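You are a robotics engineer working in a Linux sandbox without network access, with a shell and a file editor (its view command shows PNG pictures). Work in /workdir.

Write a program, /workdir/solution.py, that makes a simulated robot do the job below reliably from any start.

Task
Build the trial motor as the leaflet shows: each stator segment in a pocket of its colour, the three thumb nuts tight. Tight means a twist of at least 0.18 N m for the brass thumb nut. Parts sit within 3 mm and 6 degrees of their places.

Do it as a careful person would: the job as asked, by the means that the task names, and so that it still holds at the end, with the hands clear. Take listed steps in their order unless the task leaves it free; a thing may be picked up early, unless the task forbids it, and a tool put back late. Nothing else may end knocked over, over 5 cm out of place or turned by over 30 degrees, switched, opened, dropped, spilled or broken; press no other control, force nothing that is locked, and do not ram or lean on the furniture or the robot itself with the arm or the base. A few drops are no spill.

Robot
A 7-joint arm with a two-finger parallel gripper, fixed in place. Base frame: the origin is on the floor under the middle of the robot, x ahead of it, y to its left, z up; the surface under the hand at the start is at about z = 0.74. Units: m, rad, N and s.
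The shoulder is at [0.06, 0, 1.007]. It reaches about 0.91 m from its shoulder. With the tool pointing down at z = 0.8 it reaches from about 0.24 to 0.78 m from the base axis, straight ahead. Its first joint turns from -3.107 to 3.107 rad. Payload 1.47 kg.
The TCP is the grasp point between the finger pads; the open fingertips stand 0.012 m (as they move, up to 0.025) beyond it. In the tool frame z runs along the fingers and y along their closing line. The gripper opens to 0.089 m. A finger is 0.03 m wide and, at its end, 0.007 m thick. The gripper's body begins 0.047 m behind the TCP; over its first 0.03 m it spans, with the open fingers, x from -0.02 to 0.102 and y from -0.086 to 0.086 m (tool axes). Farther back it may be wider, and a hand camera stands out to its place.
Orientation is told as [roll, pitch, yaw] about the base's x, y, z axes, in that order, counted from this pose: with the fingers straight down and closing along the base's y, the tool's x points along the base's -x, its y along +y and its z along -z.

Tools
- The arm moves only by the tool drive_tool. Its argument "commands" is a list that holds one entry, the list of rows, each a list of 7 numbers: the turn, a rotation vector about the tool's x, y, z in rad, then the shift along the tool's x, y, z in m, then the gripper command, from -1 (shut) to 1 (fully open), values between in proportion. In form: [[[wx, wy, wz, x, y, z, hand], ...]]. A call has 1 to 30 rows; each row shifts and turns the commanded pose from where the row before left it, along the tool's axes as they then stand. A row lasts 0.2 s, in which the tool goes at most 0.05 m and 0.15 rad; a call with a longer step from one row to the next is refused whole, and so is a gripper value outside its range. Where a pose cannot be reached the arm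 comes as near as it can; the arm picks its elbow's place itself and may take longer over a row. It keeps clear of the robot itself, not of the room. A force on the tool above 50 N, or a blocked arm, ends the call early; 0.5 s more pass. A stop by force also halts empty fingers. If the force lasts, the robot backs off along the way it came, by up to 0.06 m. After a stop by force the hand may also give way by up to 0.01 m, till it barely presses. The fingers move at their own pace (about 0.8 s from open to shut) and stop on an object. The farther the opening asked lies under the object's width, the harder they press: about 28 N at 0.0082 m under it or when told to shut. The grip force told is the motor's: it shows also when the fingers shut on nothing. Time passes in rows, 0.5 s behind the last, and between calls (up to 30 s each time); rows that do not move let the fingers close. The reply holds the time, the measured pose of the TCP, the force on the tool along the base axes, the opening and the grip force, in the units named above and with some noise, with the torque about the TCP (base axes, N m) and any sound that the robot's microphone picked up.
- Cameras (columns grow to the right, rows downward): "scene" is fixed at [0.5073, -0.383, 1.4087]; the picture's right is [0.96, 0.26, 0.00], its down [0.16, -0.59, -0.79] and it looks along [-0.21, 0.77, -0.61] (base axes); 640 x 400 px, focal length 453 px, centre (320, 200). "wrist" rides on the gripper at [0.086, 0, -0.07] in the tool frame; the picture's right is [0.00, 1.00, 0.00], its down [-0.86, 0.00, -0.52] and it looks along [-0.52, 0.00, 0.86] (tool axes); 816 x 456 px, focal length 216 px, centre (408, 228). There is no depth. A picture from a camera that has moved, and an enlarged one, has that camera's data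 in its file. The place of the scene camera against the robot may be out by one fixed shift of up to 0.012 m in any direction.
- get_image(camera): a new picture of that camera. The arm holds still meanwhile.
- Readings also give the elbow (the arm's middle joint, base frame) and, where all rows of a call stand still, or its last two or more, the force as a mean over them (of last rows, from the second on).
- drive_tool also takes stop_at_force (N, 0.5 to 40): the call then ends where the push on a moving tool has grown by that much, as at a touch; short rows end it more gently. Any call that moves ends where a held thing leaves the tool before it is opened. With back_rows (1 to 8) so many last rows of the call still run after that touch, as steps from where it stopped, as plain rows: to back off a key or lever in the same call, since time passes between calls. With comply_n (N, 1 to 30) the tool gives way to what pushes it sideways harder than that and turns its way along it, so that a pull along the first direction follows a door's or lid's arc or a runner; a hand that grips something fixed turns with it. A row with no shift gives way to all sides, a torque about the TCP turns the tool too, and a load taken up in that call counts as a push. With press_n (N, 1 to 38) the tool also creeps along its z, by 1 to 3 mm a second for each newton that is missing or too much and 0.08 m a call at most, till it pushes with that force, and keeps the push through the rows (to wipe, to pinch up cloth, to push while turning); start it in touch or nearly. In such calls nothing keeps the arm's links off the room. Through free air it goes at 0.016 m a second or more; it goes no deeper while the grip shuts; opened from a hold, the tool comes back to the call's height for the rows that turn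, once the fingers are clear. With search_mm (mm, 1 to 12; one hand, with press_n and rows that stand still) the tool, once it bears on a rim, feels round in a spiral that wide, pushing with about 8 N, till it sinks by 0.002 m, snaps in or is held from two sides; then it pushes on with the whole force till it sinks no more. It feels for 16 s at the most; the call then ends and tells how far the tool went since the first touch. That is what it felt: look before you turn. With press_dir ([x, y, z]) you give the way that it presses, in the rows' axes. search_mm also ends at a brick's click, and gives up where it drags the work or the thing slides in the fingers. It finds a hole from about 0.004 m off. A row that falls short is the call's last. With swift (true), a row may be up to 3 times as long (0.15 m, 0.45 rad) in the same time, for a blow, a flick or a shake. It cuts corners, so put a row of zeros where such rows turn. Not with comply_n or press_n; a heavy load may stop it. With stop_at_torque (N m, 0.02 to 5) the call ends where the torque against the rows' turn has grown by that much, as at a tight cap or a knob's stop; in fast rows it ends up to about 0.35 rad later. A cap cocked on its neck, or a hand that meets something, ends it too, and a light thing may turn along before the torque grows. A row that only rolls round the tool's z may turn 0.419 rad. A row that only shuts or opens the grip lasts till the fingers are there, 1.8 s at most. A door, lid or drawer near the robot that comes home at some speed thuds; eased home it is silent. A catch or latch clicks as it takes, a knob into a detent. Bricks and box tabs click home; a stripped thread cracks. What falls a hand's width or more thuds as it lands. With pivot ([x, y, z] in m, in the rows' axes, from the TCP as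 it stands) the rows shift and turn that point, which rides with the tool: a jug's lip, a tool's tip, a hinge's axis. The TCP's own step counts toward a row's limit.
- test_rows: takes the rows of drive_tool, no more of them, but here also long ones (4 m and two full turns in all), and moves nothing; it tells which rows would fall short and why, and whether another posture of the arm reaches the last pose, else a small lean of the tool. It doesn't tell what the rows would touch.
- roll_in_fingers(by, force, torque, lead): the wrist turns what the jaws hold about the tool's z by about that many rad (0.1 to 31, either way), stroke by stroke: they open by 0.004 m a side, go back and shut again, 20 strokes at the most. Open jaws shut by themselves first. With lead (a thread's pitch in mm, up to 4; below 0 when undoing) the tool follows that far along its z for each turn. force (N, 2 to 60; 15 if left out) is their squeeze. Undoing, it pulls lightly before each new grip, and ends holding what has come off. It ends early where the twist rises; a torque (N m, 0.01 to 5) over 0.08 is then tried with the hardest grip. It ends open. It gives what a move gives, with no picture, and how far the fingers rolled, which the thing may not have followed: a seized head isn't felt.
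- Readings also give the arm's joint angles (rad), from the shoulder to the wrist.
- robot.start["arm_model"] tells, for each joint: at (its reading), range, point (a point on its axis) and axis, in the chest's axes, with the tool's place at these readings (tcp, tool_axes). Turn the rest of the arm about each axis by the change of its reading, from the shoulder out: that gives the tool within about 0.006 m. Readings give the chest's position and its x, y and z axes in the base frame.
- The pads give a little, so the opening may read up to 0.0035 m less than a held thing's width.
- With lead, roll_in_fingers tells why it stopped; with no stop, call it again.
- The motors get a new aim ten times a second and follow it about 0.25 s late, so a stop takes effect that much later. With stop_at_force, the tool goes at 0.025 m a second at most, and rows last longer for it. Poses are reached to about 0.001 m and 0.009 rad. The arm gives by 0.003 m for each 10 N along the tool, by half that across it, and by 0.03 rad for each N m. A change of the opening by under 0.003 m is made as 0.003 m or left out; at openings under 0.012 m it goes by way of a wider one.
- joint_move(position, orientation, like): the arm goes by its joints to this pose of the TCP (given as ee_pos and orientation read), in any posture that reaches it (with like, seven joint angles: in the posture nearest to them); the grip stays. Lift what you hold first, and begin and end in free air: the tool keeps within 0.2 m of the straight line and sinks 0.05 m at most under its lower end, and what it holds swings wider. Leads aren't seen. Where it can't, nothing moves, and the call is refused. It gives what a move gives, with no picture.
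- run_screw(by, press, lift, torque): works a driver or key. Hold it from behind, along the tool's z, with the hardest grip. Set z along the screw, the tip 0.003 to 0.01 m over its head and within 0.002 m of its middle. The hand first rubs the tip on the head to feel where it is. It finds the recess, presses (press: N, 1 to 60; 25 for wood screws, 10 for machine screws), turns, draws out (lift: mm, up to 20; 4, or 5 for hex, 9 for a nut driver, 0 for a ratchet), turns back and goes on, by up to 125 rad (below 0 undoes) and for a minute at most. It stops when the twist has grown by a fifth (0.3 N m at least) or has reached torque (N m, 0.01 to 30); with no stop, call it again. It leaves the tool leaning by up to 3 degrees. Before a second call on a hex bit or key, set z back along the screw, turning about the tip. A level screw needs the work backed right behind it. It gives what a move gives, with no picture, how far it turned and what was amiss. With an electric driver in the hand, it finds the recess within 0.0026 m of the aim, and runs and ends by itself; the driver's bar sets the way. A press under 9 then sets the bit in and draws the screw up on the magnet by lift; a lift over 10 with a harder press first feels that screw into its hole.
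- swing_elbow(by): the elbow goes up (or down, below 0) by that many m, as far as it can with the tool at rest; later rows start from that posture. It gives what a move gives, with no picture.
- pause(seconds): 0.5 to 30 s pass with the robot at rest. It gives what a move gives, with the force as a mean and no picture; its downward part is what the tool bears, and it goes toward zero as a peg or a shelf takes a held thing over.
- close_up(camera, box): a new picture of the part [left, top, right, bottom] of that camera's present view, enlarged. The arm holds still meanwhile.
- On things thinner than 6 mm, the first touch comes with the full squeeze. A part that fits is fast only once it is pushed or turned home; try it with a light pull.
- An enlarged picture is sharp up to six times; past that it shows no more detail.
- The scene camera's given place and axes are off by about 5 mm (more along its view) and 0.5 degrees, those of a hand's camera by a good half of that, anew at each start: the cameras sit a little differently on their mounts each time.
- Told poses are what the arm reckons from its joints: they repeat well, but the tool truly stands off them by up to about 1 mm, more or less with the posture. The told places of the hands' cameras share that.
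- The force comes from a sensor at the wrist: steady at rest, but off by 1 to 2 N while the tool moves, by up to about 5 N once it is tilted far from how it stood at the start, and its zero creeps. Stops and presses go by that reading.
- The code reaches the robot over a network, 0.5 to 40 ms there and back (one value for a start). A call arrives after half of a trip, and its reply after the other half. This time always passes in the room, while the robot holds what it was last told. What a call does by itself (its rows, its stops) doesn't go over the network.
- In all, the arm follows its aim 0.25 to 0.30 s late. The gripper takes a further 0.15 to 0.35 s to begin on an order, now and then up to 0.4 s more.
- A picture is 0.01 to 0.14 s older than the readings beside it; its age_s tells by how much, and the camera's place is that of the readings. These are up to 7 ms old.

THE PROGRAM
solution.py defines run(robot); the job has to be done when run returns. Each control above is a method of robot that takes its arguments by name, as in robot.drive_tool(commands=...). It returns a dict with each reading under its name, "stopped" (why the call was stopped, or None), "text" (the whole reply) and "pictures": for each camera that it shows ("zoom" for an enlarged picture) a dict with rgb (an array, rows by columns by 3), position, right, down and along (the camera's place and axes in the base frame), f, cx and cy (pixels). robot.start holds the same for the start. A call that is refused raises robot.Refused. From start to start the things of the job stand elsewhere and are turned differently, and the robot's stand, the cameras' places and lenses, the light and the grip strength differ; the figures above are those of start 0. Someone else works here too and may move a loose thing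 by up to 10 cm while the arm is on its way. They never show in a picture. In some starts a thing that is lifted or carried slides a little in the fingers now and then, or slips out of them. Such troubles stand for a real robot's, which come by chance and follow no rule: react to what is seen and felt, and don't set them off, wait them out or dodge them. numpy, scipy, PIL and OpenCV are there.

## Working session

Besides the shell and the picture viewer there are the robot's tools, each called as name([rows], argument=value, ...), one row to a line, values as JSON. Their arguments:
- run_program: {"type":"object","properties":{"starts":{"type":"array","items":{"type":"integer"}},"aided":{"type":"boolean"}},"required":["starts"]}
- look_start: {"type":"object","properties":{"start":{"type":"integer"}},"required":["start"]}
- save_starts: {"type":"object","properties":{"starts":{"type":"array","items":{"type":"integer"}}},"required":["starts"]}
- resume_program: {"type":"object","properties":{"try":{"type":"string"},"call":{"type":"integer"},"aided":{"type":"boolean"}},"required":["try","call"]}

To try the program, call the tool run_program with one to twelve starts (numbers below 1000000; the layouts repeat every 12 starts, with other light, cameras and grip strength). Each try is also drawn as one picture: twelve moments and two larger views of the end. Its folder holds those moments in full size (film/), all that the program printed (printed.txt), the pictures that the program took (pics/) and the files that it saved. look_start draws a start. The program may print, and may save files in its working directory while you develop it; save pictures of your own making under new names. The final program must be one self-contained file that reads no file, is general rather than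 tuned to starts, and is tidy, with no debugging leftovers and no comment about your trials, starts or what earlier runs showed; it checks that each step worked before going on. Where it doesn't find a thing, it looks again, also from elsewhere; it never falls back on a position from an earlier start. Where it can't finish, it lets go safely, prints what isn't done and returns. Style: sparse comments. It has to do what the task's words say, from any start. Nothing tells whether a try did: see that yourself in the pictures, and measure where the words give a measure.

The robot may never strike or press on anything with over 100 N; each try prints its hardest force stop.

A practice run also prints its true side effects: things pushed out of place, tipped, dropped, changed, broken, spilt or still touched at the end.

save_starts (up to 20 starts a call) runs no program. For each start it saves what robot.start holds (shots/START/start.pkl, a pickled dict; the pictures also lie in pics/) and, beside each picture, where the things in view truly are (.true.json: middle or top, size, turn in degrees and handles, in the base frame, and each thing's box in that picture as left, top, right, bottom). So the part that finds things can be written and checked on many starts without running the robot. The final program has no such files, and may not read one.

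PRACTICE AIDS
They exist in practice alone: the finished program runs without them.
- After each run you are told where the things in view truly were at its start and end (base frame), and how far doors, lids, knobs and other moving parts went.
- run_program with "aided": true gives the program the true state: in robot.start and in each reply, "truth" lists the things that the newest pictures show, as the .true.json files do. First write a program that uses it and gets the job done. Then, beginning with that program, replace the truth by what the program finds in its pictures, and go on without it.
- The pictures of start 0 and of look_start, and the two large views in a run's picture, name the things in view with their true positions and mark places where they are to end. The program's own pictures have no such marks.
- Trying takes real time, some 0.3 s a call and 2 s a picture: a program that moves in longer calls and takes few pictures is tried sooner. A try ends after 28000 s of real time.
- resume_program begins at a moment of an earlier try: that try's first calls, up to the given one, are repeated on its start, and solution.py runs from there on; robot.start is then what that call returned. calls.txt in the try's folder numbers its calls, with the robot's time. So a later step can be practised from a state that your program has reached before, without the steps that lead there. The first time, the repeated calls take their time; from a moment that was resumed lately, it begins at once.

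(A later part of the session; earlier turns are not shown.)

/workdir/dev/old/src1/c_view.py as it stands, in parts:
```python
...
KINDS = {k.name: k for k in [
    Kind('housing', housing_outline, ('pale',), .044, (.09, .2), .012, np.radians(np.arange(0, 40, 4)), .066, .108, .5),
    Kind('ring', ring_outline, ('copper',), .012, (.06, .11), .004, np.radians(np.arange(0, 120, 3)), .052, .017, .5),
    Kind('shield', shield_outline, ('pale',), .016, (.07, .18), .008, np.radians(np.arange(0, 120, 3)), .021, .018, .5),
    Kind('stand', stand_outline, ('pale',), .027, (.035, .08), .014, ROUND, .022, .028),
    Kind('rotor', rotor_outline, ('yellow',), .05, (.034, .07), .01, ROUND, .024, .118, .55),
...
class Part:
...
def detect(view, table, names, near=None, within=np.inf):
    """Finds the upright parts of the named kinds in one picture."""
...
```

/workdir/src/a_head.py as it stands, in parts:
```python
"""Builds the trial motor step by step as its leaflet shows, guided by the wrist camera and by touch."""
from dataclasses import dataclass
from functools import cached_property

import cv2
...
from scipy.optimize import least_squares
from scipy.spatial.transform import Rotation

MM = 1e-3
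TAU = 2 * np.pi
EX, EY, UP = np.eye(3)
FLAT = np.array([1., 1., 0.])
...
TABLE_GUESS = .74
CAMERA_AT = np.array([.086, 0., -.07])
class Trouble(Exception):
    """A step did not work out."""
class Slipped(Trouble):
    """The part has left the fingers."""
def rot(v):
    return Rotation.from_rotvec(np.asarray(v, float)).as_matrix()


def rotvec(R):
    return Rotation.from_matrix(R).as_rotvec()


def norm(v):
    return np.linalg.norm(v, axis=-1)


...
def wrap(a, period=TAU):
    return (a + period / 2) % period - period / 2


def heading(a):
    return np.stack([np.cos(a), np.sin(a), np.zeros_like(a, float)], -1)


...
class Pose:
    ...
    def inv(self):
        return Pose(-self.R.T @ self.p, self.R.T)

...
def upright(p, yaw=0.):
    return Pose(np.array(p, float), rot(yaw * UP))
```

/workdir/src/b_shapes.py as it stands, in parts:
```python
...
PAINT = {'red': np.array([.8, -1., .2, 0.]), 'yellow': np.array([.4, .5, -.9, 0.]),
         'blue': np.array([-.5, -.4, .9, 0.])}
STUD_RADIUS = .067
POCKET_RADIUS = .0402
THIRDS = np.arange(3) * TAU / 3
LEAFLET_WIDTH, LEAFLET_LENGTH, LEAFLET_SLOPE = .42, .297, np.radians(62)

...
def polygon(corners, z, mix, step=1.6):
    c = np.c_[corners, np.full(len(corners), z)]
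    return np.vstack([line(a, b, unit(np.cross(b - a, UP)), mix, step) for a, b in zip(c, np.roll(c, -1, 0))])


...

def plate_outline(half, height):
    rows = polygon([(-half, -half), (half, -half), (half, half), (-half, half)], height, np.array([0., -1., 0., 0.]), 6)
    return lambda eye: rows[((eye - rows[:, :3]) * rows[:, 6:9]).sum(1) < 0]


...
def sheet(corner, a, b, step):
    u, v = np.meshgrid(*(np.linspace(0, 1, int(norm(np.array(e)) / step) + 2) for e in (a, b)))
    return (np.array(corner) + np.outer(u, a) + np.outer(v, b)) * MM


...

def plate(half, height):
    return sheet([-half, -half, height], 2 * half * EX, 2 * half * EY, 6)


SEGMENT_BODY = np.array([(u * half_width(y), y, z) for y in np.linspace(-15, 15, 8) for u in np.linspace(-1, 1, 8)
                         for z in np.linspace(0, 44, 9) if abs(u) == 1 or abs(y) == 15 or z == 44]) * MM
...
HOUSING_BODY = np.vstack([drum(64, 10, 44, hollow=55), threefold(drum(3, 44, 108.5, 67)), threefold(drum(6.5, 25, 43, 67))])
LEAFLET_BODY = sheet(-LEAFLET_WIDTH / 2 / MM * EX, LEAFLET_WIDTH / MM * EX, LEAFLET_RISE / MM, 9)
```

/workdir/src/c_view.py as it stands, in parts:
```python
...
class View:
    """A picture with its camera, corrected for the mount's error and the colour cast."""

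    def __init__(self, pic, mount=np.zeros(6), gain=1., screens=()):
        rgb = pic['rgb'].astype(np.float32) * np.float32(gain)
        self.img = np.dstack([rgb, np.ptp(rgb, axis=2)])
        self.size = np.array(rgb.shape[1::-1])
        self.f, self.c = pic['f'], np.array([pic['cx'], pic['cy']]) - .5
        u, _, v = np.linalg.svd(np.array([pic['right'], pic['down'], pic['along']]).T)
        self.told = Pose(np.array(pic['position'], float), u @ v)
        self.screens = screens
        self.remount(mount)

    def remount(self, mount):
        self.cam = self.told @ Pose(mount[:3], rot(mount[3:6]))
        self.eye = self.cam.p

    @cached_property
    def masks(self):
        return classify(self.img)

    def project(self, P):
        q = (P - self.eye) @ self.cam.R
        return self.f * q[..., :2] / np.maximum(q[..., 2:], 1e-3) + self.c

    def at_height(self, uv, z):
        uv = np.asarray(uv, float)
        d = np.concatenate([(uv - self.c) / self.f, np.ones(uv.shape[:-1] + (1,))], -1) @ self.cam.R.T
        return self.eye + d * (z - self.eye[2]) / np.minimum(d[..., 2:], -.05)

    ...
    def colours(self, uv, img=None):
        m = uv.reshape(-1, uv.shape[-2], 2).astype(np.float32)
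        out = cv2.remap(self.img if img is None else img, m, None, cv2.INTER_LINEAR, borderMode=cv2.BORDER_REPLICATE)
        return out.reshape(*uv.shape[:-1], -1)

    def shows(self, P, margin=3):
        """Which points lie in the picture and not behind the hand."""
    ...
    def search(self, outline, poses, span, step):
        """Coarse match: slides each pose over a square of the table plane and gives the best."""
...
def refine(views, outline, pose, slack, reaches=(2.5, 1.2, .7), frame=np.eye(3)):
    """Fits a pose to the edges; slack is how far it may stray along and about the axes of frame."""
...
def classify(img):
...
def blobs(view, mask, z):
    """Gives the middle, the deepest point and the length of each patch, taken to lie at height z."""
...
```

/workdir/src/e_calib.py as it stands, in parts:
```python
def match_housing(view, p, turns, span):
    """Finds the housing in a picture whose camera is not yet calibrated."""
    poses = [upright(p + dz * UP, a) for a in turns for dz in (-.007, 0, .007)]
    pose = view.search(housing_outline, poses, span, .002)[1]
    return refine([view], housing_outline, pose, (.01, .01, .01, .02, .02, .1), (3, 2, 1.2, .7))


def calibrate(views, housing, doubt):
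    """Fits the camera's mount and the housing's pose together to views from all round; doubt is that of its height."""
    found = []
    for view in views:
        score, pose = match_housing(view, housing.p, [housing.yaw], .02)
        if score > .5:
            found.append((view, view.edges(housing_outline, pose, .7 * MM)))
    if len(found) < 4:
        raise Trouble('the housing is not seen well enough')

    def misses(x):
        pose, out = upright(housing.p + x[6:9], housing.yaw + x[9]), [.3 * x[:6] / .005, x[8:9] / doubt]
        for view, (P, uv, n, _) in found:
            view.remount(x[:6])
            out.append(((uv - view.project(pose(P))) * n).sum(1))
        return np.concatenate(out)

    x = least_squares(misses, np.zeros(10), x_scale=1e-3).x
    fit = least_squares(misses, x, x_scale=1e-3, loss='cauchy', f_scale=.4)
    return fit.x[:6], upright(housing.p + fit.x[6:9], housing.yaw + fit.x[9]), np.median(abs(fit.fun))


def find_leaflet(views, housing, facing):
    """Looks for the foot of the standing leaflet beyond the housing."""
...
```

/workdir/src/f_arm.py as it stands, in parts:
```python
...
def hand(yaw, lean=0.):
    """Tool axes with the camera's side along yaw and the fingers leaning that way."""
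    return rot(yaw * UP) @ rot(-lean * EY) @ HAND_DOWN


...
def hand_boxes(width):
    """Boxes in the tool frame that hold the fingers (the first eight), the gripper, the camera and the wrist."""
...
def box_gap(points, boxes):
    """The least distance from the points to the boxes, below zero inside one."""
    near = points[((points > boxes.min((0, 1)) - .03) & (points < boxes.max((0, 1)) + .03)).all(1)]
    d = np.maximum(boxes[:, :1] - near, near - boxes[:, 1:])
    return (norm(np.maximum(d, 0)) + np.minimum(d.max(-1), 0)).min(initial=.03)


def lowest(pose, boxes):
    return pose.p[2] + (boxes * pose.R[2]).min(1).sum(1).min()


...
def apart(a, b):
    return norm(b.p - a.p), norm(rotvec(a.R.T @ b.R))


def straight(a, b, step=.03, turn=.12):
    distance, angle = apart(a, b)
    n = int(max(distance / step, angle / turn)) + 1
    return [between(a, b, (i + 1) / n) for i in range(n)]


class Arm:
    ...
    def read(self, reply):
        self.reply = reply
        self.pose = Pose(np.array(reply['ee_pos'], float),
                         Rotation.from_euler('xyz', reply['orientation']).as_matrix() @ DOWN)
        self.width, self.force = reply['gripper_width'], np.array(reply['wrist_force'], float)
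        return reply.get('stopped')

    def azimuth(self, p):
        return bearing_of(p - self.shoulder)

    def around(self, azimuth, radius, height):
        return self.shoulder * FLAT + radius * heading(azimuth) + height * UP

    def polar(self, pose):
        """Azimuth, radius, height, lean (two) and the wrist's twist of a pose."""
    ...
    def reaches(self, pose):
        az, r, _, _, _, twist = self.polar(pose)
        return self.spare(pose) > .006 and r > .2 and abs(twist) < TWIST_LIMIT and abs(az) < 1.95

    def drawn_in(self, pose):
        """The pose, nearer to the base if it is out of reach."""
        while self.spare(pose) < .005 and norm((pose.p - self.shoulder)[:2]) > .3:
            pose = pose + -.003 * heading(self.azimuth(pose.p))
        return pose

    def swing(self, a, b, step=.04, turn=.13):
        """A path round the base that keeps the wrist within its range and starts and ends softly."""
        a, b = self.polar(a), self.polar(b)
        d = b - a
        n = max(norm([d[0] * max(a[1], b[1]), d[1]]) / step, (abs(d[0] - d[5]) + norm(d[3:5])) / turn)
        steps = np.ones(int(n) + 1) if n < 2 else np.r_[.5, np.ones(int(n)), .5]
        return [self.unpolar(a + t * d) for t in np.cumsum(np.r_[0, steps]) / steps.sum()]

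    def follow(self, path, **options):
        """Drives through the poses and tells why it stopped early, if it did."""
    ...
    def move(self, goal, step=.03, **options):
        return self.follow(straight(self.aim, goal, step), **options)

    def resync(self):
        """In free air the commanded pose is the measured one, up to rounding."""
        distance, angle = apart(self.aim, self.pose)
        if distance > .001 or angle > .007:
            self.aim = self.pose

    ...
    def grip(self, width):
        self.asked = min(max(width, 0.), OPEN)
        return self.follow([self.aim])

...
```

```bash
cd /workdir; cat > src/g_bench.py <<'E'
# ---------------------------------------------------------------- the bench

SURVEY_BOX = [190, 16, 626, 260]
TABLE_COLOUR = np.array([75, 135, 95])
PLATE_HALF, PLATE_TOP, RIM_TOP = .09, .01, .044


@dataclass
class Load:
    """A part in the hand, with its pose in the tool frame."""
    kind: Kind
    held: Pose
    pinch: Pinch


class Bench:
    """Knows what stands where on the table, and moves the hand clear of it."""

    def __init__(self, robot):
        self.robot, self.arm = robot, Arm(robot)
        self.mount, self.gain, self.table = np.zeros(6), 1., TABLE_GUESS
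        self.housing = self.plate = self.studs = self.leaflet = self.load = None
        self.loose, self.stands, self.built, self.known_top = [], [], [], []

    def obstacles(self, without=None):
        clouds = [p.points for p in self.loose + self.stands + self.built if p is not without]
        if self.studs:
            clouds += [self.studs(HOUSING_BODY), self.plate(PLATE_BODY)]
        if self.leaflet:
            clouds.append(self.leaflet(LEAFLET_BODY))
        return np.vstack(clouds + [np.zeros((1, 3))])

    def gap(self, pose, width, points):
        """The room between the arm's end and the points."""
        points = points[norm(points - pose.p) < .5]
        links = cdist(self.arm.links(pose), points).min(initial=1.) - LINK_RADIUS
        return min(box_gap(pose.inv()(points), hand_boxes(width)), links)

    def passes(self, pose, points, floor):
        width = max(self.arm.width, self.arm.asked)
        if lowest(pose, hand_boxes(width)) < self.table + floor:
            return False
        if self.load:
            at, body = pose @ self.load.held, self.load.kind.body
            box = np.array([[body.min(0), body.max(0)]])
            if lowest(at, box) < self.table + floor or box_gap(at.inv()(points), box) < .014:
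                return False
        return self.gap(pose, width, points) > .014

    def drive(self, path, **options):
        """Follows a path on which nothing should be met."""
        self.expect_free(self.arm.follow(path, **options))

    def expect_free(self, stopped):
        self.check_hold(stopped)
        if stopped:
            raise Trouble(f'the arm was stopped: {stopped}')

    def check_hold(self, stopped=None):
        load, arm = self.load, self.arm
        if load and ('left the tool' in (stopped or '') or not load.pinch.inside and arm.width < load.pinch.width / 3):
            raise Slipped(f'the {load.kind.name} has left the fingers')

    def travel(self, goal, floor=.06):
        """Goes up, round and down to the goal, no higher than the things on the way ask."""
        arm, points = self.arm, self.obstacles()
        arm.resync()
        way, need = arm.swing(arm.aim, goal), []
        for pose in way:
            while pose.p[2] < self.table + .42 and not self.passes(arm.drawn_in(pose), points, floor):
                pose = pose + .008 * UP
            need.append(pose.p[2])
        need = maximum_filter1d(need, 3)
        level = np.minimum(np.maximum.accumulate(need), np.maximum.accumulate(need[::-1])[::-1])
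        way = [arm.drawn_in(pose + (z - pose.p[2]) * UP) for pose, z in zip(way, level)]
        path = straight(arm.aim, way[0]) + way[:1]
        for a, b in zip(way, way[1:]):
            path += straight(a, b, .048, .145)
        self.drive(path + way[-1:] + straight(way[-1], goal) + [goal])

    def settle(self, goal):
        self.expect_free(self.arm.settle(goal))

    def view(self, point, zoom):
        return self.screened(View(self.arm.picture(point, zoom), self.mount, self.gain))

    def screened(self, view):
        width = self.load.pinch.width if self.load and self.load.pinch.inside else self.arm.width
        view.screens = [(self.arm.pose.inv(), lo - .0007, hi + .0007) for lo, hi in hand_boxes(width)[:8]]
        return view

    def overlook(self, p, height=.2, side=1.):
        """Takes a wide picture of a place from above."""
        arm = self.arm
        yaw = arm.azimuth(p) - side * TAU / 4
        self.travel(arm.drawn_in(Pose(p * FLAT + (self.table + height) * UP - .05 * heading(yaw), hand(yaw))), .13)
        return self.view(p, 1.4)

    def sweep(self, radius, height, side=1.):
        """Takes pictures of the whole table in reach."""
        arm, views = self.arm, []
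        azimuths = np.linspace(-.5, 1.75, 8) if side > 0 else np.linspace(-.4, 1.8, 8)
        for az in azimuths[::1 if arm.azimuth(arm.pose.p) < .6 else -1]:
            self.travel(Pose(arm.around(az, radius, self.table + height), hand(az - side * TAU / 4)), .13)
            picture = self.robot.close_up(camera='wrist', box=SURVEY_BOX)['pictures']['zoom']
            views.append(self.screened(View(picture, self.mount, self.gain)))
        return views

    def explore(self):
        """Finds the housing, the leaflet and the parts, and calibrates the camera on the way."""
        arm = self.arm
        twist = arm.reply['joint angles'][6]
        start = Pose(arm.aim.p * FLAT + max(arm.aim.p[2], self.table + .3) * UP, rot(.15 * twist * UP) @ arm.aim.R)
        self.drive(straight(arm.aim, start))
        for radius, side in ((.56, 1), (.46, -1), (.62, -1)):
            views = self.sweep(radius, .31, side)
            self.balance(views)
            found = [p for v in views for p in self.housings(v)]
            if found:
                break
        else:
            raise Trouble('the housing is not found')
        self.housing = max(found, key=lambda p: p.score).pose
        self.leaflet = find_leaflet(views, self.housing, arm.azimuth(self.housing.p))
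        self.measure_housing()
        for view in views:
            view.remount(self.mount)
        self.leaflet = find_leaflet(views, self.housing, arm.azimuth(self.housing.p))
        self.take_stock(views)

    def balance(self, views):
        greens = np.vstack([v.img[v.masks['table']][::20, :3] for v in views])
        change = TABLE_COLOUR / np.median(greens, 0) if len(greens) else np.ones(3)
        self.gain = self.gain * change
        for view in views:
            view.recolour(change)

    def housings(self, view):
        kind = KINDS['housing']
        for _, deepest, length in blobs(view, view.masks['pale'], self.table + RIM_TOP):
            if kind.looks.lengths[0] < length < kind.looks.lengths[1]:
                score, pose = match_housing(view, deepest * FLAT + self.table * UP, np.radians(kind.looks.turns), .016)
                if score > kind.looks.good:
                    yield Part(kind, upright(pose.p, pose.yaw), score)

    def measure_housing(self):
        arm, views = self.arm, []
        middle = self.housing.p + .04 * UP
        stations = [(-2.5, .04, 0, .2), (-1.15, .16, .35, .18), (0, .04, 0, .2), (1.15, -.02, -.35, .2), (2.5, .04, 0, .2)]
        for turn, back, lean, height in stations[::1 if arm.polar(arm.pose)[5] > 0 else -1]:
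            yaw = arm.azimuth(middle) + turn
            R = hand(yaw, -lean)
            self.travel(Pose(middle + height * UP + back * heading(yaw) - R @ CAMERA_AT, R), .125)
            views.append(self.view(middle, 1.7))
        self.mount, self.housing = calibrate(views, self.housing, .01)
        self.find_studs(views)
        self.table = self.housing.p[2]
        self.table = self.touch(self.studs(.06 * heading(TAU / 6) + RIM_TOP * UP), self.studs.yaw + TAU / 6) - RIM_TOP
        self.mount, self.housing = calibrate(views, upright(self.housing.p * FLAT + self.table * UP, self.housing.yaw), 1e-5)
        self.find_studs(views)
        self.pockets = [upright(self.housing(POCKET_RADIUS * heading(a)), self.housing.yaw + a - TAU / 4) for a in NINTHS]
        marks = self.housing(.0605 * heading(NINTHS) + RIM_TOP * UP)
        paint = np.median([v.colours(v.project(marks))[:, :3] for v in views], 0)
        self.colours = [max(PAINT, key=lambda c: rgb @ PAINT[c][:3]) for rgb in paint]
        if any(self.colours.count(c) != 3 for c in PAINT):
            raise Trouble('the colours of the pockets are not clear')

    def find_studs(self, views):
        def best(outline, yaws):
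            poses = [upright(self.housing.p, a) for a in yaws]
            return max(poses, key=lambda pose: sum(v.search(outline, [pose], 0, step)[0] for v in views))
        step = .5 * MM
        self.studs = best(stud_outline, self.housing.yaw + TAU / 18 + NINTHS[:3])
        step = 2 * MM
        self.plate = best(plate_outline, np.radians(np.arange(0, 90, 1.5)))

    def touch(self, point, radial):
        """Feels the height of a surface with the closed fingertips."""
        arm = self.arm
        yaw = arm.azimuth(point) + wrap(radial + TAU / 4 - arm.azimuth(point), np.pi)
        over = Pose(point + (tip(0) + .008) * UP, hand(yaw))
        arm.asked = 0.
        self.travel(over, .125)
        self.settle(over)
        if not arm.move(over + -.016 * UP, stop_at_force=4):
            raise Trouble('the housing is not felt')
        height = arm.pose.p[2] - tip(0)
        self.drive(straight(arm.aim, over + .07 * UP))
        return height

    def on_fixture(self, p):
        if abs(self.plate.inv()(p)[:2]).max() < PLATE_HALF:
            return True
        if self.leaflet:
            x, y, _ = self.leaflet.inv()(p)
            return abs(x) < LEAFLET_WIDTH / 2 + .005 and y > -.005
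        return False

    def may_stand(self, p):
        return .17 < norm((p - self.arm.shoulder)[:2]) < .97 and not self.on_fixture(p)

    def take_stock(self, views):
        """Makes the list of loose parts anew from pictures of the whole table."""
        kinds = [KINDS['stand']] + LOOSE
        found = [p for v in views for p in detect(v, self.table, kinds, self.may_stand)]
        kept = []
        for kind in sorted(kinds, key=lambda k: -k.radius):
            wanted = kind.count - sum(p.kind is kind for p in self.built)
            for part in sorted((p for p in found if p.kind is kind), key=lambda p: p.slant / 3 - p.score):
                if wanted and not any(overlap(part, other) for other in kept + self.stands):
                    kept.append(part)
                    wanted -= 1
        self.stands += [p for p in kept if not p.kind.pinches]
        self.loose = [p for p in kept if p.kind.pinches]
        self.known_top += [p.pose.p for p in kept]

    def notice(self, view, near, within):
        """Brings the list of loose parts up to date round a place, and gives those that the picture shows."""
        for part in self.loose[:]:
            top = part.points[part.kind.body[:, 2] > part.kind.looks.face - .006]
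            shown = view.shows(top)
            bare = view.colours(view.project(top), view.masks['table'].astype(np.float32))[shown]
            if shown.mean() > .6 and norm((part.pose.p - near)[:2]) < within and bare.mean() > .8:
                self.loose.remove(part)
        found = detect(view, self.table, LOOSE, lambda p: norm((p - near)[:2]) < within and self.may_stand(p))
        seen = []
        for part in sorted(found, key=lambda p: (-p.kind.radius, -p.score)):
            clash = [other for other in self.loose + self.stands if overlap(part, other)]
            if any(other in seen or other.kind.radius > part.kind.radius for other in clash):
                continue
            if sum(p.kind is part.kind for p in self.built) < part.kind.count:
                self.loose = [other for other in self.loose if other not in clash] + [part]
                seen.append(part)
        return seen


def overlap(a, b):
    """Whether two finds claim the same room."""
    if norm((a.pose.p - b.pose.p)[:2]) > a.kind.radius + b.kind.radius:
        return False
    small, large = sorted((a, b), key=lambda p: p.kind.radius)
    return norm((large.points - small.pose.p)[:, :2]).min() < max(.004, .6 * min(small.kind.radius, .02))


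E
cat > src/h_handling.py <<'E'
# ---------------------------------------------------------------- taking and putting down

LEANS = (0., .35, .6, .8, .96, 1.08)


@dataclass
class Grasp:
    """The hand's pose on a part, in the part's frame."""
    pinch: Pinch
    lean: float
    opening: float
    direct: bool

    @property
    def pose(self):
        pinch, R = self.pinch, hand(self.pinch.yaw, self.lean)
        if not self.lean:
            return Pose(pinch.point + tip(pinch.width) * UP, R)
        edge = .012 * min(1., self.lean / .6)
        on_edge = pinch.point * FLAT + (pinch.low + (.015 - edge) * np.sin(self.lean)) * UP
        return Pose(on_edge - R @ [-edge, 0, tip(pinch.width)], R)


def cramped(gap):
    return 1500 * max(0., .006 - gap) + 30 * (gap < .0005)


class Handling(Bench):
    """Plans grasps, takes parts up and puts them down."""

    def strain(self, pose):
        """The cost of turning the wrist to a pose and of holding it there."""
        twist = self.arm.polar(pose)[5]
        return .2 * abs(twist - self.arm.polar(self.arm.pose)[5]) + 3 * max(0., abs(twist) - 2.3) + 2 * pose.tilt * abs(twist)

    def plan_grasp(self, part, seats):
        arm, options = self.arm, []
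        for pinch in part.kind.pinches:
            for lean in LEANS[:1] if pinch.inside else LEANS:
                grasp = Grasp(pinch, lean, 0., False)
                local = grasp.pose
                pose = part.pose @ local
                if not (arm.reaches(pose) and arm.reaches(pose + .03 * UP)):
                    continue
                suits = not pinch.cost and (not lean or part.kind.name == 'rotor')
                grasp.direct = suits and any(arm.reaches(seat @ local) for seat in seats)
                options.append((pinch.cost + 2 * lean + 3 * (not grasp.direct) + self.strain(pose), grasp, pose))
        points, best = self.obstacles(part), (np.inf, None)
        for cost, grasp, pose in sorted(options, key=lambda o: o[0]):
            for extra, play in ((0, .016), (1, .008)):
                if cost + extra < best[0]:
                    opening = grasp.pinch.width + (-.011 if grasp.pinch.inside else play)
                    gap = min(self.gap(pose + h * UP, opening, points) for h in (0, .025))
                    if cost + extra + cramped(gap) < best[0]:
                        best = (cost + extra + cramped(gap), replace(grasp, opening=opening))
        return best

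    def hover(self, part, grasp):
        """The pose over the grasp from which the part is looked at."""
        return self.arm.drawn_in(part.pose @ grasp.pose + (part.kind.height - grasp.pinch.point[2] + .045) * UP)

    def approach(self, kind, seats):
        """Goes over a part of this kind, and looks till it is seen where the hand is."""
        part = None
        for _ in range(10):
            choice = [part] if part else [p for p in self.loose if p.kind is kind]
            if not choice:
                self.look_for(kind)
                continue
            (_, grasp), part = min(((self.plan_grasp(p, seats), p) for p in choice), key=lambda o: o[0][0])
            if grasp is None:
                raise Trouble(f'the {kind.name} is out of reach')
            over = self.hover(part, grasp)
            if part in self.fresh and apart(self.arm.pose, over)[0] < .012:
                return part, grasp
            self.arm.asked = grasp.opening
            self.travel(over)
            self.last_place = part.pose.p
            seen = self.notice(self.view(part.pose([0, 0, kind.looks.face]), 1.8), part.pose.p, .13)
            if part in self.loose:
                self.loose.remove(part)
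            self.fresh = [p for p in seen if p.kind is kind and norm(p.pose.p - part.pose.p) < .012]
            part = self.fresh[0] if self.fresh else None
            if part is None and not any(p.kind is kind for p in seen):
                self.notice(self.overlook(self.last_place), self.last_place, .2)
        raise Trouble(f'the {kind.name} is not found')

    def look_for(self, kind):
        self.searches += 1
        self.arm.asked = OPEN
        radius, height, side = ((.6, .27, -1), (.45, .27, 1), (.62, .31, 1), (.4, .31, -1))[self.searches % 4]
        self.take_stock(self.sweep(radius, height, side))

    def take(self, part, grasp):
        arm, pinch = self.arm, grasp.pinch
        goal = part.pose @ grasp.pose
        over = goal + (part.kind.height - (pinch.low if grasp.lean else pinch.point[2]) + .008) * UP
        self.fresh = []
        arm.asked = grasp.opening
        if apart(arm.aim, over)[1] > .2:
            self.travel(self.hover(part, grasp))
        self.drive(straight(arm.aim, over) + [over])
        self.settle(over)
        if arm.move(goal, stop_at_force=5) and arm.pose.p[2] > goal.p[2] + .002:
            raise Trouble(f'the fingers met something on the way to the {part.kind.name}')
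        arm.grip(pinch.width + .016 if pinch.inside else 0.)
        if not pinch.inside and not pinch.width - .006 < arm.width < pinch.width + .004 + pinch.cost * .002:
            arm.grip(grasp.opening)
            raise Trouble(f'the {part.kind.name} is not between the fingers')
        planned, actual = grasp.pose.inv(), arm.pose.inv() @ part.pose
        pitch = rot(rotvec(actual.R @ planned.R.T) * EY)
        at = planned(pinch.point) * EY + actual(pinch.point) * (1 - EY)
        self.load = Load(part.kind, Pose(at - pitch @ planned.R @ pinch.point, pitch @ planned.R), pinch)
        self.loose.remove(part)
        self.drive(straight(arm.aim, arm.drawn_in(over), .012))

    def fetch(self, kind, seats):
        """Takes a part in a grasp that suits its seat, first putting it where that is possible."""
        for _ in range(4):
            part, grasp = self.approach(kind, seats)
            self.take(part, grasp)
            if grasp.direct:
                return
            self.put_down()
        raise Trouble(f'no good hold on the {kind.name} is found')

    def free_place(self):
        """A pose for the held part on a bare spot of the table that is easy to reach."""
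        arm, load, points = self.arm, self.load, self.obstacles()
        hull = ConvexHull(np.array(self.known_top + list(self.plate(PLATE_BODY)))[:, :2]).equations
        spots = np.array([arm.around(az, r, self.table) for az in np.arange(-.6, 1.8, .04) for r in np.arange(.34, .69, .02)])
        outside = (spots[:, :2] @ hull[:, :2].T + hull[:, 2]).max(1)
        room = cKDTree(points[:, :2]).query(spots[:, :2])[0] - load.kind.radius
        cost = norm(spots - arm.pose.p) + 20 * np.maximum(0, .045 - room) + 10 * np.maximum(0, outside + .02)
        hand_on_part, options = load.held.inv(), []
        for i in np.argsort(cost)[:25]:
            for twist in (0., -.4, .4) if hand_on_part.tilt > .2 else (-TAU / 4, TAU / 4):
                place = upright(spots[i], arm.azimuth(spots[i]) - twist - hand_on_part.yaw)
                pose = place @ hand_on_part
                if arm.reaches(pose):
                    gap = self.gap(pose, load.pinch.width + .02, points)
                    options.append((3 * cost[i] + cramped(gap - .006) + self.strain(pose), place))
        return min(options, key=lambda o: o[0])[1]

    def put_down(self):
        arm, load = self.arm, self.load
        place = self.free_place()
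        goal = place @ load.held.inv()
        self.travel(goal + .02 * UP)
        self.settle(goal + .02 * UP)
        self.check_hold(arm.move(goal + -.001 * UP, stop_at_force=4))
        self.let_go(load.pinch.width + (-.011 if load.pinch.inside else .02), load.kind.height + .01)
        self.loose.append(Part(load.kind, place))

    def let_go(self, opening, rise):
        """Opens the hand and lifts it straight up."""
        arm = self.arm
        self.load = None
        arm.grip(opening)
        arm.resync()
        self.drive(straight(arm.aim, arm.drawn_in(arm.aim + rise * UP), .02) + [arm.drawn_in(arm.aim + rise * UP)])

    def measure_load(self):
        """Sees how the part lies in the fingers now."""
        arm, load = self.arm, self.load
        outline, believed = load.kind.outline, arm.pose @ load.held
        view = self.view(believed([0, 0, load.kind.looks.face]), 1.7 if load.kind.radius > .05 else 2.5)
        slack = (.003, .002, .003, .02, .08, .04) if load.pinch.inside else (.002, .0004, .0003, .003, .004, .02)
        score, pose = refine([view], outline, believed, slack, (2.5, 2, 1.2, .7, .7), arm.pose.R)
        if score > .4:
            load.held = arm.pose.inv() @ pose
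        return score


E
cat > src/z_job.py <<'E'
# ---------------------------------------------------------------- the job

NUT_TORQUE = .28
NUDGES = np.array([[0, 0, 0], [0, 0, 0], [1, 0, 0], [-.5, .87, 0], [-.5, -.87, 0]]) * MM


@dataclass
class Fit:
    """Heights over the table: where a part's foot rests, where it may first touch, and where it is let go."""
    kind: str
    home: float
    entry: float
    drop: float
    caught: float
    release: float
    force: float = 8.
    pusher: float = None


LEAFLET_STEPS = [
    Fit('bearing', .022, .044, .022, .0292, .04, pusher=0.),
    *[Fit(colour, .03, .074, .039, .046, .038) for colour in ('red', 'yellow', 'blue') for _ in range(3)],
    Fit('rotor', .02, .074, .0205, .03, .034),
    Fit('ring', .074, .1085, .074, .09, .028, 10),
    *[Fit('spacer', .078, .1085, .078, .097, .025, 6)] * 3,
    Fit('shield', .094, .138, .094, .101, .056),
    Fit('bearing', .104, .138, .104, .135, .042, pusher=.015),
    *[Fit('nut', .1, .1085, .1, .1072, .04, 4)] * 3]


class Job(Handling):
    """Goes through the leaflet's steps."""

    def __init__(self, robot):
        super().__init__(robot)
        self.fresh, self.searches = [], 0

    def seats(self, fit):
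        """The poses that the part may end in."""
        if fit.kind in PAINT:
            poses = [p for p, c in zip(self.pockets, self.colours) if c == fit.kind]
        elif fit.kind in ('ring', 'shield'):
            poses = [self.studs @ upright([0, 0, 0], a) for a in THIRDS]
        else:
            places = self.studs(STUD_RADIUS * heading(THIRDS)) if fit.kind in ('spacer', 'nut') else [self.housing.p]
            poses = [upright(p, a) for p in places for a in ALL_ROUND]
        poses = [pose + fit.home * UP for pose in poses]
        return [pose for pose in poses if all(norm(pose.p - p.pose.p) > .004 for p in self.built)]

    def choose_seat(self, fit):
        on_part, points = self.load.held.inv(), self.obstacles()
        options = [(self.strain(s @ on_part) + cramped(self.gap(s @ on_part + (fit.drop - fit.home) * UP, fit.release, points)), s)
                   for s in self.seats(fit) if self.arm.reaches(s @ on_part)]
        if not options:
            raise Trouble(f'the {fit.kind} is held the wrong way for its seat')
        return min(options, key=lambda o: o[0])[1]

    def foot(self):
        return (self.arm.pose @ self.load.held).p[2] - self.table

    def insert(self, fit, seat):
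        """Lowers the held part into its seat till it is caught there."""
        arm, load = self.arm, self.load
        rise = (fit.entry - fit.home + .008) * UP
        self.travel(seat @ load.held.inv() + rise + .008 * UP)
        for nudge in NUDGES:
            self.measure_load()
            goal = seat @ load.held.inv() + nudge
            self.settle(goal + rise)
            self.check_hold(arm.move(goal + (fit.drop - fit.home) * UP, stop_at_force=fit.force))
            if self.foot() < fit.caught:
                return
            self.drive(straight(arm.aim, goal + rise + .008 * UP, .015) + [goal + rise + .008 * UP])
        raise Trouble(f'the {fit.kind} does not go into its seat')

    def push(self, over, depth, limit):
        """Pushes straight down over a point till the TCP is that low, or the force has reached its limit."""
        arm = self.arm
        start, out = arm.pose, heading(arm.azimuth(over))
        for _ in range(30):
            step = min(.004, (limit - arm.force[2]) / 1700, arm.pose.p[2] - depth + .001)
            if arm.pose.p[2] < depth or arm.force[2] > limit - 1.2:
                break
            side = (.5 * (over - arm.pose.p) + arm.force / 4000) * FLAT - .15 * step * out
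            if arm.move(arm.aim + (side - step * UP)):
                break
        reached = arm.pose.p[2]
        eased = Pose(over * FLAT + reached * UP, start.R)
        arm.follow(straight(arm.aim, eased, .01))
        return reached

    def press_home(self, fit, seat, width, limit):
        """Presses on the part's top with the fingertips, and tells how high it still stands."""
        arm = self.arm
        top = seat.p + KINDS[fit.kind].height * UP
        arm.grip(width)
        over = Pose(top * FLAT + arm.pose.p[2] * UP, hand(arm.pose.yaw))
        self.settle(over)
        down = Pose(top + (tip(width) - .002) * UP, over.R)
        arm.move(down, stop_at_force=4)
        self.push(top, down.p[2], limit)
        self.drive(straight(arm.aim, arm.aim + .005 * UP))
        arm.resync()
        arm.move(down, stop_at_force=3)
        proud = arm.pose.p[2] - tip(width) - top[2]
        self.drive(straight(arm.aim, over + .03 * UP, .02) + [over + .03 * UP])
        return proud

    def tighten(self, seat):
        """Turns the nut between the fingers till it is tight."""
        arm = self.arm
        for _ in range(6):
            reply = self.robot.roll_in_fingers(by=13., force=15., torque=NUT_TORQUE, lead=1.)
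            stopped = arm.read(reply)
            arm.aim, arm.asked = arm.pose, arm.width
            if stopped and 'twist' in stopped:
                return
            height = max(arm.pose.p[2], seat.p[2] + .005 + tip(.026))
            self.settle(Pose(seat.p * FLAT + height * UP, hand(arm.pose.yaw)))
        raise Trouble('the nut does not get tight')

    def inspect(self, kind, seat):
        """Tells how well the picture shows the part in its seat, and how high it stands there."""
        view = self.view(seat([0, 0, kind.looks.face]), 1.7 if kind.radius > .05 else 2.5)
        fits = [refine([view], kind.outline, seat + h * UP, (.0004, .0004, .003, .004, .004, .02)) for h in (0, .005, .01)]
        score, pose = max(fits, key=lambda f: f[0])
        return score, pose.p[2] - seat.p[2]

    def mount_part(self, fit):
        arm, kind = self.arm, KINDS[fit.kind]
        self.fetch(kind, self.seats(fit))
        seat = self.choose_seat(fit)
        self.insert(fit, seat)
        if fit.pusher is not None:
            goal = seat @ self.load.held.inv()
            self.push(goal.p, goal.p[2] + .0005, 30)
            self.let_go(fit.release, kind.height - self.load.pinch.point[2] + .008 + .02 * (fit.pusher > 0))
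            self.press_home(fit, seat, fit.pusher, 44)
        elif fit.kind == 'nut':
            self.load = None
            self.tighten(seat)
            self.let_go(fit.release, .055)
        else:
            self.let_go(fit.release, .07)
        self.inspect(kind, seat)
        self.built.append(Part(kind, seat))

    def recover(self):
        """Gets the hand empty and clear after a step has gone wrong."""
        arm = self.arm
        if self.load:
            try:
                self.check_hold()
                self.put_down()
                return
            except Trouble:
                self.load = None
        arm.resync()
        arm.follow(straight(arm.aim, arm.drawn_in(arm.aim + max(0., self.table + .19 - arm.aim.p[2]) * UP)))
        arm.grip(.06)

    def build(self):
        self.explore()
        for fit in LEAFLET_STEPS:
            for attempt in range(4):
                try:
                    self.mount_part(fit)
                    break
                except Trouble as trouble:
                    print(f'Trying again, as {trouble}.')
                    if isinstance(trouble, Slipped):
                        self.load = None
                    self.recover()
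            else:
                raise Trouble(f'the {fit.kind} could not be fitted')


def run(robot):
    job = Job(robot)
    try:
        job.build()
        print('The motor is built.')
    except (Trouble, robot.Refused) as trouble:
        print(f'Stopped, as {trouble}. Not done: {", ".join(fit.kind for fit in LEAFLET_STEPS[len(job.built):])}.')
    job.recover()
E
python3 - <<'E'
s=open('src/a_head.py').read()
s=s.replace('import dataclass\n','import dataclass, replace\n').replace('from scipy.spatial.transform','from scipy.spatial import ConvexHull, cKDTree\nfrom scipy.spatial.distance import cdist\nfrom scipy.spatial.transform')
open('src/a_head.py','w').write(s)
s=open('src/b_shapes.py').read()
s=s.replace("THIRDS = np.arange(3) * TAU / 3\n","THIRDS, NINTHS = np.arange(3) * TAU / 3, np.arange(9) * TAU / 9\n")
s=s.replace('''def plate_outline(half, height):
    rows = polygon([(-half, -half), (half, -half), (half, half), (-half, half)], height, np.array([0., -1., 0., 0.]), 6)
    return lambda eye: rows[((eye - rows[:, :3]) * rows[:, 6:9]).sum(1) < 0]
''','''PLATE_EDGE = polygon([(-90, -90), (90, -90), (90, 90), (-90, 90)], 10, np.array([0., -1., 0., 0.]), 6)


def plate_outline(eye):
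    return PLATE_EDGE[((eye - PLATE_EDGE[:, :3]) * PLATE_EDGE[:, 6:9]).sum(1) < 0]
''')
s=s.replace('''def plate(half, height):
    return sheet([-half, -half, height], 2 * half * EX, 2 * half * EY, 6)


''','')
s=s.replace("LEAFLET_BODY =","PLATE_BODY = sheet([-90, -90, 10], 180 * EX, 180 * EY, 6)\nLEAFLET_BODY =")
open('src/b_shapes.py','w').write(s)
s=open('src/c_view.py').read()
s=s.replace('''        rgb = pic['rgb'].astype(np.float32) * np.float32(gain)
        self.img = np.dstack([rgb, np.ptp(rgb, axis=2)])
        self.size = np.array(rgb.shape[1::-1])
''','''        self.img = pic['rgb']
        self.size = np.array(self.img.shape[1::-1])
''').replace('''        self.screens = screens
        self.remount(mount)
''','''        self.screens = ()
        self.remount(mount)
        self.recolour(gain)

    def recolour(self, gain):
        rgb = self.img[..., :3] * np.float32(gain)
        self.img = np.dstack([rgb, np.ptp(rgb, axis=2)]).astype(np.float32)
        self.masks = classify(self.img)
''').replace(", gain=1., screens=())",", gain=1.)").replace('''    @cached_property
    def masks(self):
        return classify(self.img)

''','')
open('src/c_view.py','w').write(s)
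s=open('src/a_head.py').read().replace('from functools import cached_property\n',''); open('src/a_head.py','w').write(s)
s=open('src/e_calib.py').read()
s=s.replace("    return fit.x[:6], upright(housing.p + fit.x[6:9], housing.yaw + fit.x[9]), np.median(abs(fit.fun))","    misses(fit.x)\n    return fit.x[:6], upright(housing.p + fit.x[6:9], housing.yaw + fit.x[9])")
open('src/e_calib.py','w').write(s)
E
cat > dev/log.py <<'E'


# ---- dev logging
import time as _time
np.set_printoptions(suppress=True,precision=1,linewidth=200)
_NAMES={'bearing':'bearing','red':'red st','yellow':'yellow st','blue':'blue st','rotor':'magnet','ring':'terminal','spacer':'spacer','shield':'shield','nut':'nut'}
_LOG=open('log.txt','w')
def _p(*a): print(*a,file=_LOG,flush=True)
class _R:
    def __init__(s,r): s.r=r; s.start=r.start; s.Refused=r.Refused; s.n=0; s.truth=[]; s.t=0
    def __getattr__(s,k):
        f=getattr(s.r,k)
        def g(**a):
            d=f(**a); s.n+=1; s.t=d.get('t',s.t)
            if k=='close_up': s.truth=d.get('truth',[])
            st=d.get('stopped')
            if st and 'changed by as much' not in st: _p('   !! #%d'%s.n,k,st[:110])
            for l in d['text'].split('\n'):
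                if any(w in l.lower() for w in ('sound','heard','short','thud','click','crack')): _p('   ~~ #%d'%s.n,l[:150])
            if k=='roll_in_fingers': _p('   roll',d.get('fingers rolled'),d.get('strokes'),np.array(d['ee_pos'])*1e3)
            return d
        return g
def _true(job,name,p):
    c=[t for t in job.robot.truth if _NAMES.get(name.split()[-1],'?') in t['name']]
    if not c: return ''
    t=min(c,key=lambda t:norm(np.array(t['centre'])-p)); e=(np.array(t['centre'])-p)*1e3
    return 'true-est %s yaw %s tilt %s'%(e,t['yaw'],t['tilt']) if norm(e)<60 else ''
def _mid(kind,pose): return pose((kind.body.min(0)+kind.body.max(0))/2)
def _wrap(cls,name,after):
    f=getattr(cls,name)
    def g(s,*a,**k):
        t=_time.process_time(); before=s.load.held if s.load else None
        try: r=f(s,*a,**k)
        except Trouble as e: _p('#%d t%.0f %s RAISES %s'%(s.robot.n,s.robot.t,name,e),s.arm.pose.p*1e3,'w%.1f'%(s.arm.width*1e3)); raise
        m=after(s,r,before,*a)
        if m is not None: _p('#%d t%.0f %s'%(s.robot.n,s.robot.t,name),m)
        return r
    setattr(cls,name,g)
def _pl(s,p): return '%s%d(%d,%d)'%(p.kind.name[:3],p.score*100,p.pose.p[0]*1e3,p.pose.p[1]*1e3)
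def _q(s): return np.round(s.arm.reply['joint angles'],1)[[2,4,6]]
_wrap(Bench,'measure_housing',lambda s,r,b:'mount %s H %s %.1f studs %.1f plate %.1f %s CAL=%s'%(s.mount*1e3,s.housing.p*1e3,np.degrees(s.housing.yaw),np.degrees(s.studs.yaw),np.degrees(s.plate.yaw),''.join(c[0] for c in s.colours),np.round(np.r_[s.mount,s.housing.p,s.housing.yaw,s.gain],5).tolist()))
_wrap(Bench,'touch',lambda s,r,b,p,a:'%.1f expected %.1f'%(r*1e3,p[2]*1e3))
_wrap(Bench,'take_stock',lambda s,r,b,v:'%d '%len(s.loose)+' '.join(_pl(s,p) for p in s.loose+s.stands)+(' leaflet %s'%(s.leaflet.p*1e3) if s.leaflet else ' NO LEAFLET'))
_wrap(Bench,'notice',lambda s,r,b,*a:' '.join(_pl(s,p) for p in r)+' | %d'%len(s.loose))
_wrap(Handling,'approach',lambda s,r,b,*a:'%s lean %.2f cost %d open %.0f direct %d %s'%(_pl(s,r[0]),r[1].lean,r[1].pinch.cost,r[1].opening*1e3,r[1].direct,_true(s,r[0].kind.name,_mid(r[0].kind,r[0].pose))))
_wrap(Handling,'take',lambda s,r,b,*a:'w%.1f F%s q%s'%(s.arm.width*1e3,s.arm.force,_q(s)))
_wrap(Handling,'put_down',lambda s,r,b:_pl(s,s.loose[-1])+' q%s'%_q(s))
_wrap(Handling,'measure_load',lambda s,r,b:'%.2f d%s r%s w%.1f %s'%(r,(s.load.held.p-b.p)*1e3,np.degrees(rotvec(s.load.held.R@b.R.T)),s.arm.width*1e3,_true(s,s.load.kind.name,_mid(s.load.kind,s.arm.pose@s.load.held))))
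_wrap(Job,'foot',lambda s,r,b:'%.1f F%s'%(r*1e3,s.arm.force))
_wrap(Job,'push',lambda s,r,b,o,d,l:'left %.1f F%s w%.1f'%((r-d)*1e3,s.arm.force,s.arm.width*1e3))
_wrap(Job,'press_home',lambda s,r,b,*a:'proud %.1f'%(r*1e3))
_wrap(Job,'tighten',lambda s,r,b,*a:None)
_wrap(Job,'inspect',lambda s,r,b,k,seat:'%s %.2f high %.1f %s'%(k.name,r[0],r[1]*1e3,_true(s,k.name,_mid(k,seat))))
_run=run
def run(robot):
    t=_time.process_time()
    try: _run(_R(robot))
    finally: _p('cpu %.0f'%(_time.process_time()-t))
E
cat > dev/build.sh <<'E'
#!/bin/bash
# usage: build.sh [extra.py ...]
cd /workdir
cat src/[a-z]_*.py "$@" > solution.py
python3 -m py_compile solution.py && wc -l solution.py
E
dev/build.sh dev/log.py; python3 -m pyflakes solution.py 2>&1 | head
```

```text
1447 solution.py
python3.13: No module named pyflakes
```

run_program(starts=[9,3], aided=true)

```text
start 9: the program ran to its end; ended at 634 s after 424 calls; force stops 0; side effects: none; picture: runs/017_start9/film.png
truly, at the start (base frame, m): trial motor housing middle [0.449, 0.308, 0.794], turned -45.0 degrees; red stator segment middle [0.539, 0.501, 0.762], turned -23.0 degrees; yellow stator segment middle [0.202, 0.599, 0.762], turned 13.0 degrees; blue stator segment middle [0.313, 0.519, 0.762], turned 129.0 degrees; red stator segment middle [0.581, 0.423, 0.762], turned 39.0 degrees; yellow stator segment middle [0.242, 0.504, 0.762], turned 30.0 degrees; blue stator segment middle [0.124, 0.418, 0.762], turned -175.0 degrees; red stator segment middle [0.119, 0.577, 0.762], turned 20.0 degrees; yellow stator segment middle [0.392, 0.448, 0.762], turned -146.0 degrees; blue stator segment middle [0.194, 0.341, 0.762], turned 38.0 degrees; motor bearing middle [0.151,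 0.507, 0.748], turned 105.0 degrees; motor bearing middle [0.341, 0.206, 0.748], turned 152.0 degrees; magnet rotor middle [0.64, -0.07, 0.799], turned 6.0 degrees; terminal ring middle [0.474, 0.077, 0.749], turned -10.0 degrees; three-armed end shield middle [0.658, 0.209, 0.749], turned -29.0 degrees; white spacer middle [0.709, 0.092, 0.748], turned 141.0 degrees
truly, at the end (base frame, m): trial motor housing middle [0.449, 0.308, 0.794], turned -45.0 degrees; red stator segment middle [0.41, 0.318, 0.792], turned 75.0 degrees; yellow stator segment middle [0.412, 0.291, 0.792], turned 115.0 degrees; blue stator segment middle [0.431, 0.271, 0.792], turned 155.0 degrees; red stator segment middle [0.459, 0.269, 0.792], turned -165.0 degrees; yellow stator segment middle [0.453, 0.351, 0.794], turned -5.0 degrees; blue stator segment middle [0.426, 0.341, 0.792], turned 35.0 degrees; red stator segment middle [0.478, 0.336, 0.792], turned -45.0 degrees; yellow stator segment middle [0.482, 0.284, 0.792], turned -125.0 degrees; blue stator segment middle [0.49, 0.311, 0.792], turned -85.0 degrees; motor bearing middle [0.151, 0.507, 0.748], turned 105.0 degrees; motor bearing middle [0.449, 0.308, 0.77], turned 118.0 degrees; magnet rotor middle [0.596, -0.064, 0.799], turned 99.0 degrees; terminal ring middle [0.474, 0.077, 0.749], turned -10.0 degrees; three-armed end shield middle [0.658, 0.209, 0.749], turned -29.0 degrees; white spacer middle [0.709, 0.092, 0.748], turned 141.0 degrees
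Trying again, as no good hold on the rotor is found.
Trying again, as no good hold on the rotor is found.
Trying again, as no good hold on the rotor is found.
Trying again, as no good hold on the rotor is found.
Stopped, as the rotor could not be fitted. Not done: rotor, ring, spacer, spacer, spacer, shield, bearing, nut, nut, nut.

start 3: the program ran to its end; ended at 627 s after 411 calls; force stops 0; side effects: none; picture: runs/017_start3/film.png
truly, at the start (base frame, m): trial motor housing middle [0.343, 0.414, 0.794], turned -45.0 degrees; red stator segment middle [0.237, 0.575, 0.762], turned -95.0 degrees; yellow stator segment middle [0.164, 0.405, 0.762], turned 5.0 degrees; blue stator segment middle [0.303, 0.651, 0.762], turned -120.0 degrees; red stator segment middle [0.015, 0.536, 0.762], turned -1.0 degrees; yellow stator segment middle [0.161, 0.664, 0.762], turned -103.0 degrees; blue stator segment middle [0.101, 0.598, 0.762], turned 105.0 degrees; red stator segment middle [0.049, 0.678, 0.762], turned 76.0 degrees; yellow stator segment middle [0.422, 0.539, 0.762], turned 176.0 degrees; blue stator segment middle [0.196, 0.719, 0.762], turned -165.0 degrees; motor bearing middle [0.37, 0.571, 0.748], turned -39.0 degrees; motor bearing middle [0.223, 0.275, 0.748], turned 78.0 degrees; magnet rotor middle [0.542, 0.034, 0.799], turned -17.0 degrees; terminal ring middle [0.448, 0.214, 0.749], turned 51.0 degrees; three-armed end shield middle [0.542, 0.337, 0.749], turned -137.0 degrees; white spacer middle [0.601, 0.132, 0.748], turned 35.0 degrees
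truly, at the end (base frame, m): trial motor housing middle [0.343, 0.414, 0.794], turned -45.0 degrees; red stator segment middle [0.353, 0.374, 0.792], turned -165.0 degrees; yellow stator segment middle [0.346, 0.454, 0.792], turned -5.0 degrees; blue stator segment middle [0.384, 0.417, 0.792], turned -85.0 degrees; red stator segment middle [0.372, 0.442, 0.792], turned -45.0 degrees; yellow stator segment middle [0.306, 0.396, 0.792], turned 115.0 degrees; blue stator segment middle [0.32, 0.447, 0.792], turned 35.0 degrees; red stator segment middle [0.303, 0.424, 0.792], turned 75.0 degrees; yellow stator segment middle [0.376, 0.39, 0.792], turned -125.0 degrees; blue stator segment middle [0.326, 0.376, 0.792], turned 155.0 degrees; motor bearing middle [0.37, 0.571, 0.748], turned -39.0 degrees; motor bearing middle [0.343, 0.414, 0.77], turned 49.0 degrees; magnet rotor middle [0.579, 0.042, 0.799], turned -18.0 degrees; terminal ring middle [0.448, 0.214, 0.749], turned 51.0 degrees; three-armed end shield middle [0.542, 0.337, 0.749], turned -137.0 degrees; white spacer middle [0.601, 0.132, 0.748], turned 35.0 degrees
Trying again, as no good hold on the rotor is found.
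Trying again, as no good hold on the rotor is found.
Trying again, as no good hold on the rotor is found.
Trying again, as no good hold on the rotor is found.
Stopped, as the rotor could not be fitted. Not done: rotor, ring, spacer, spacer, spacer, shield, bearing, nut, nut, nut.
```

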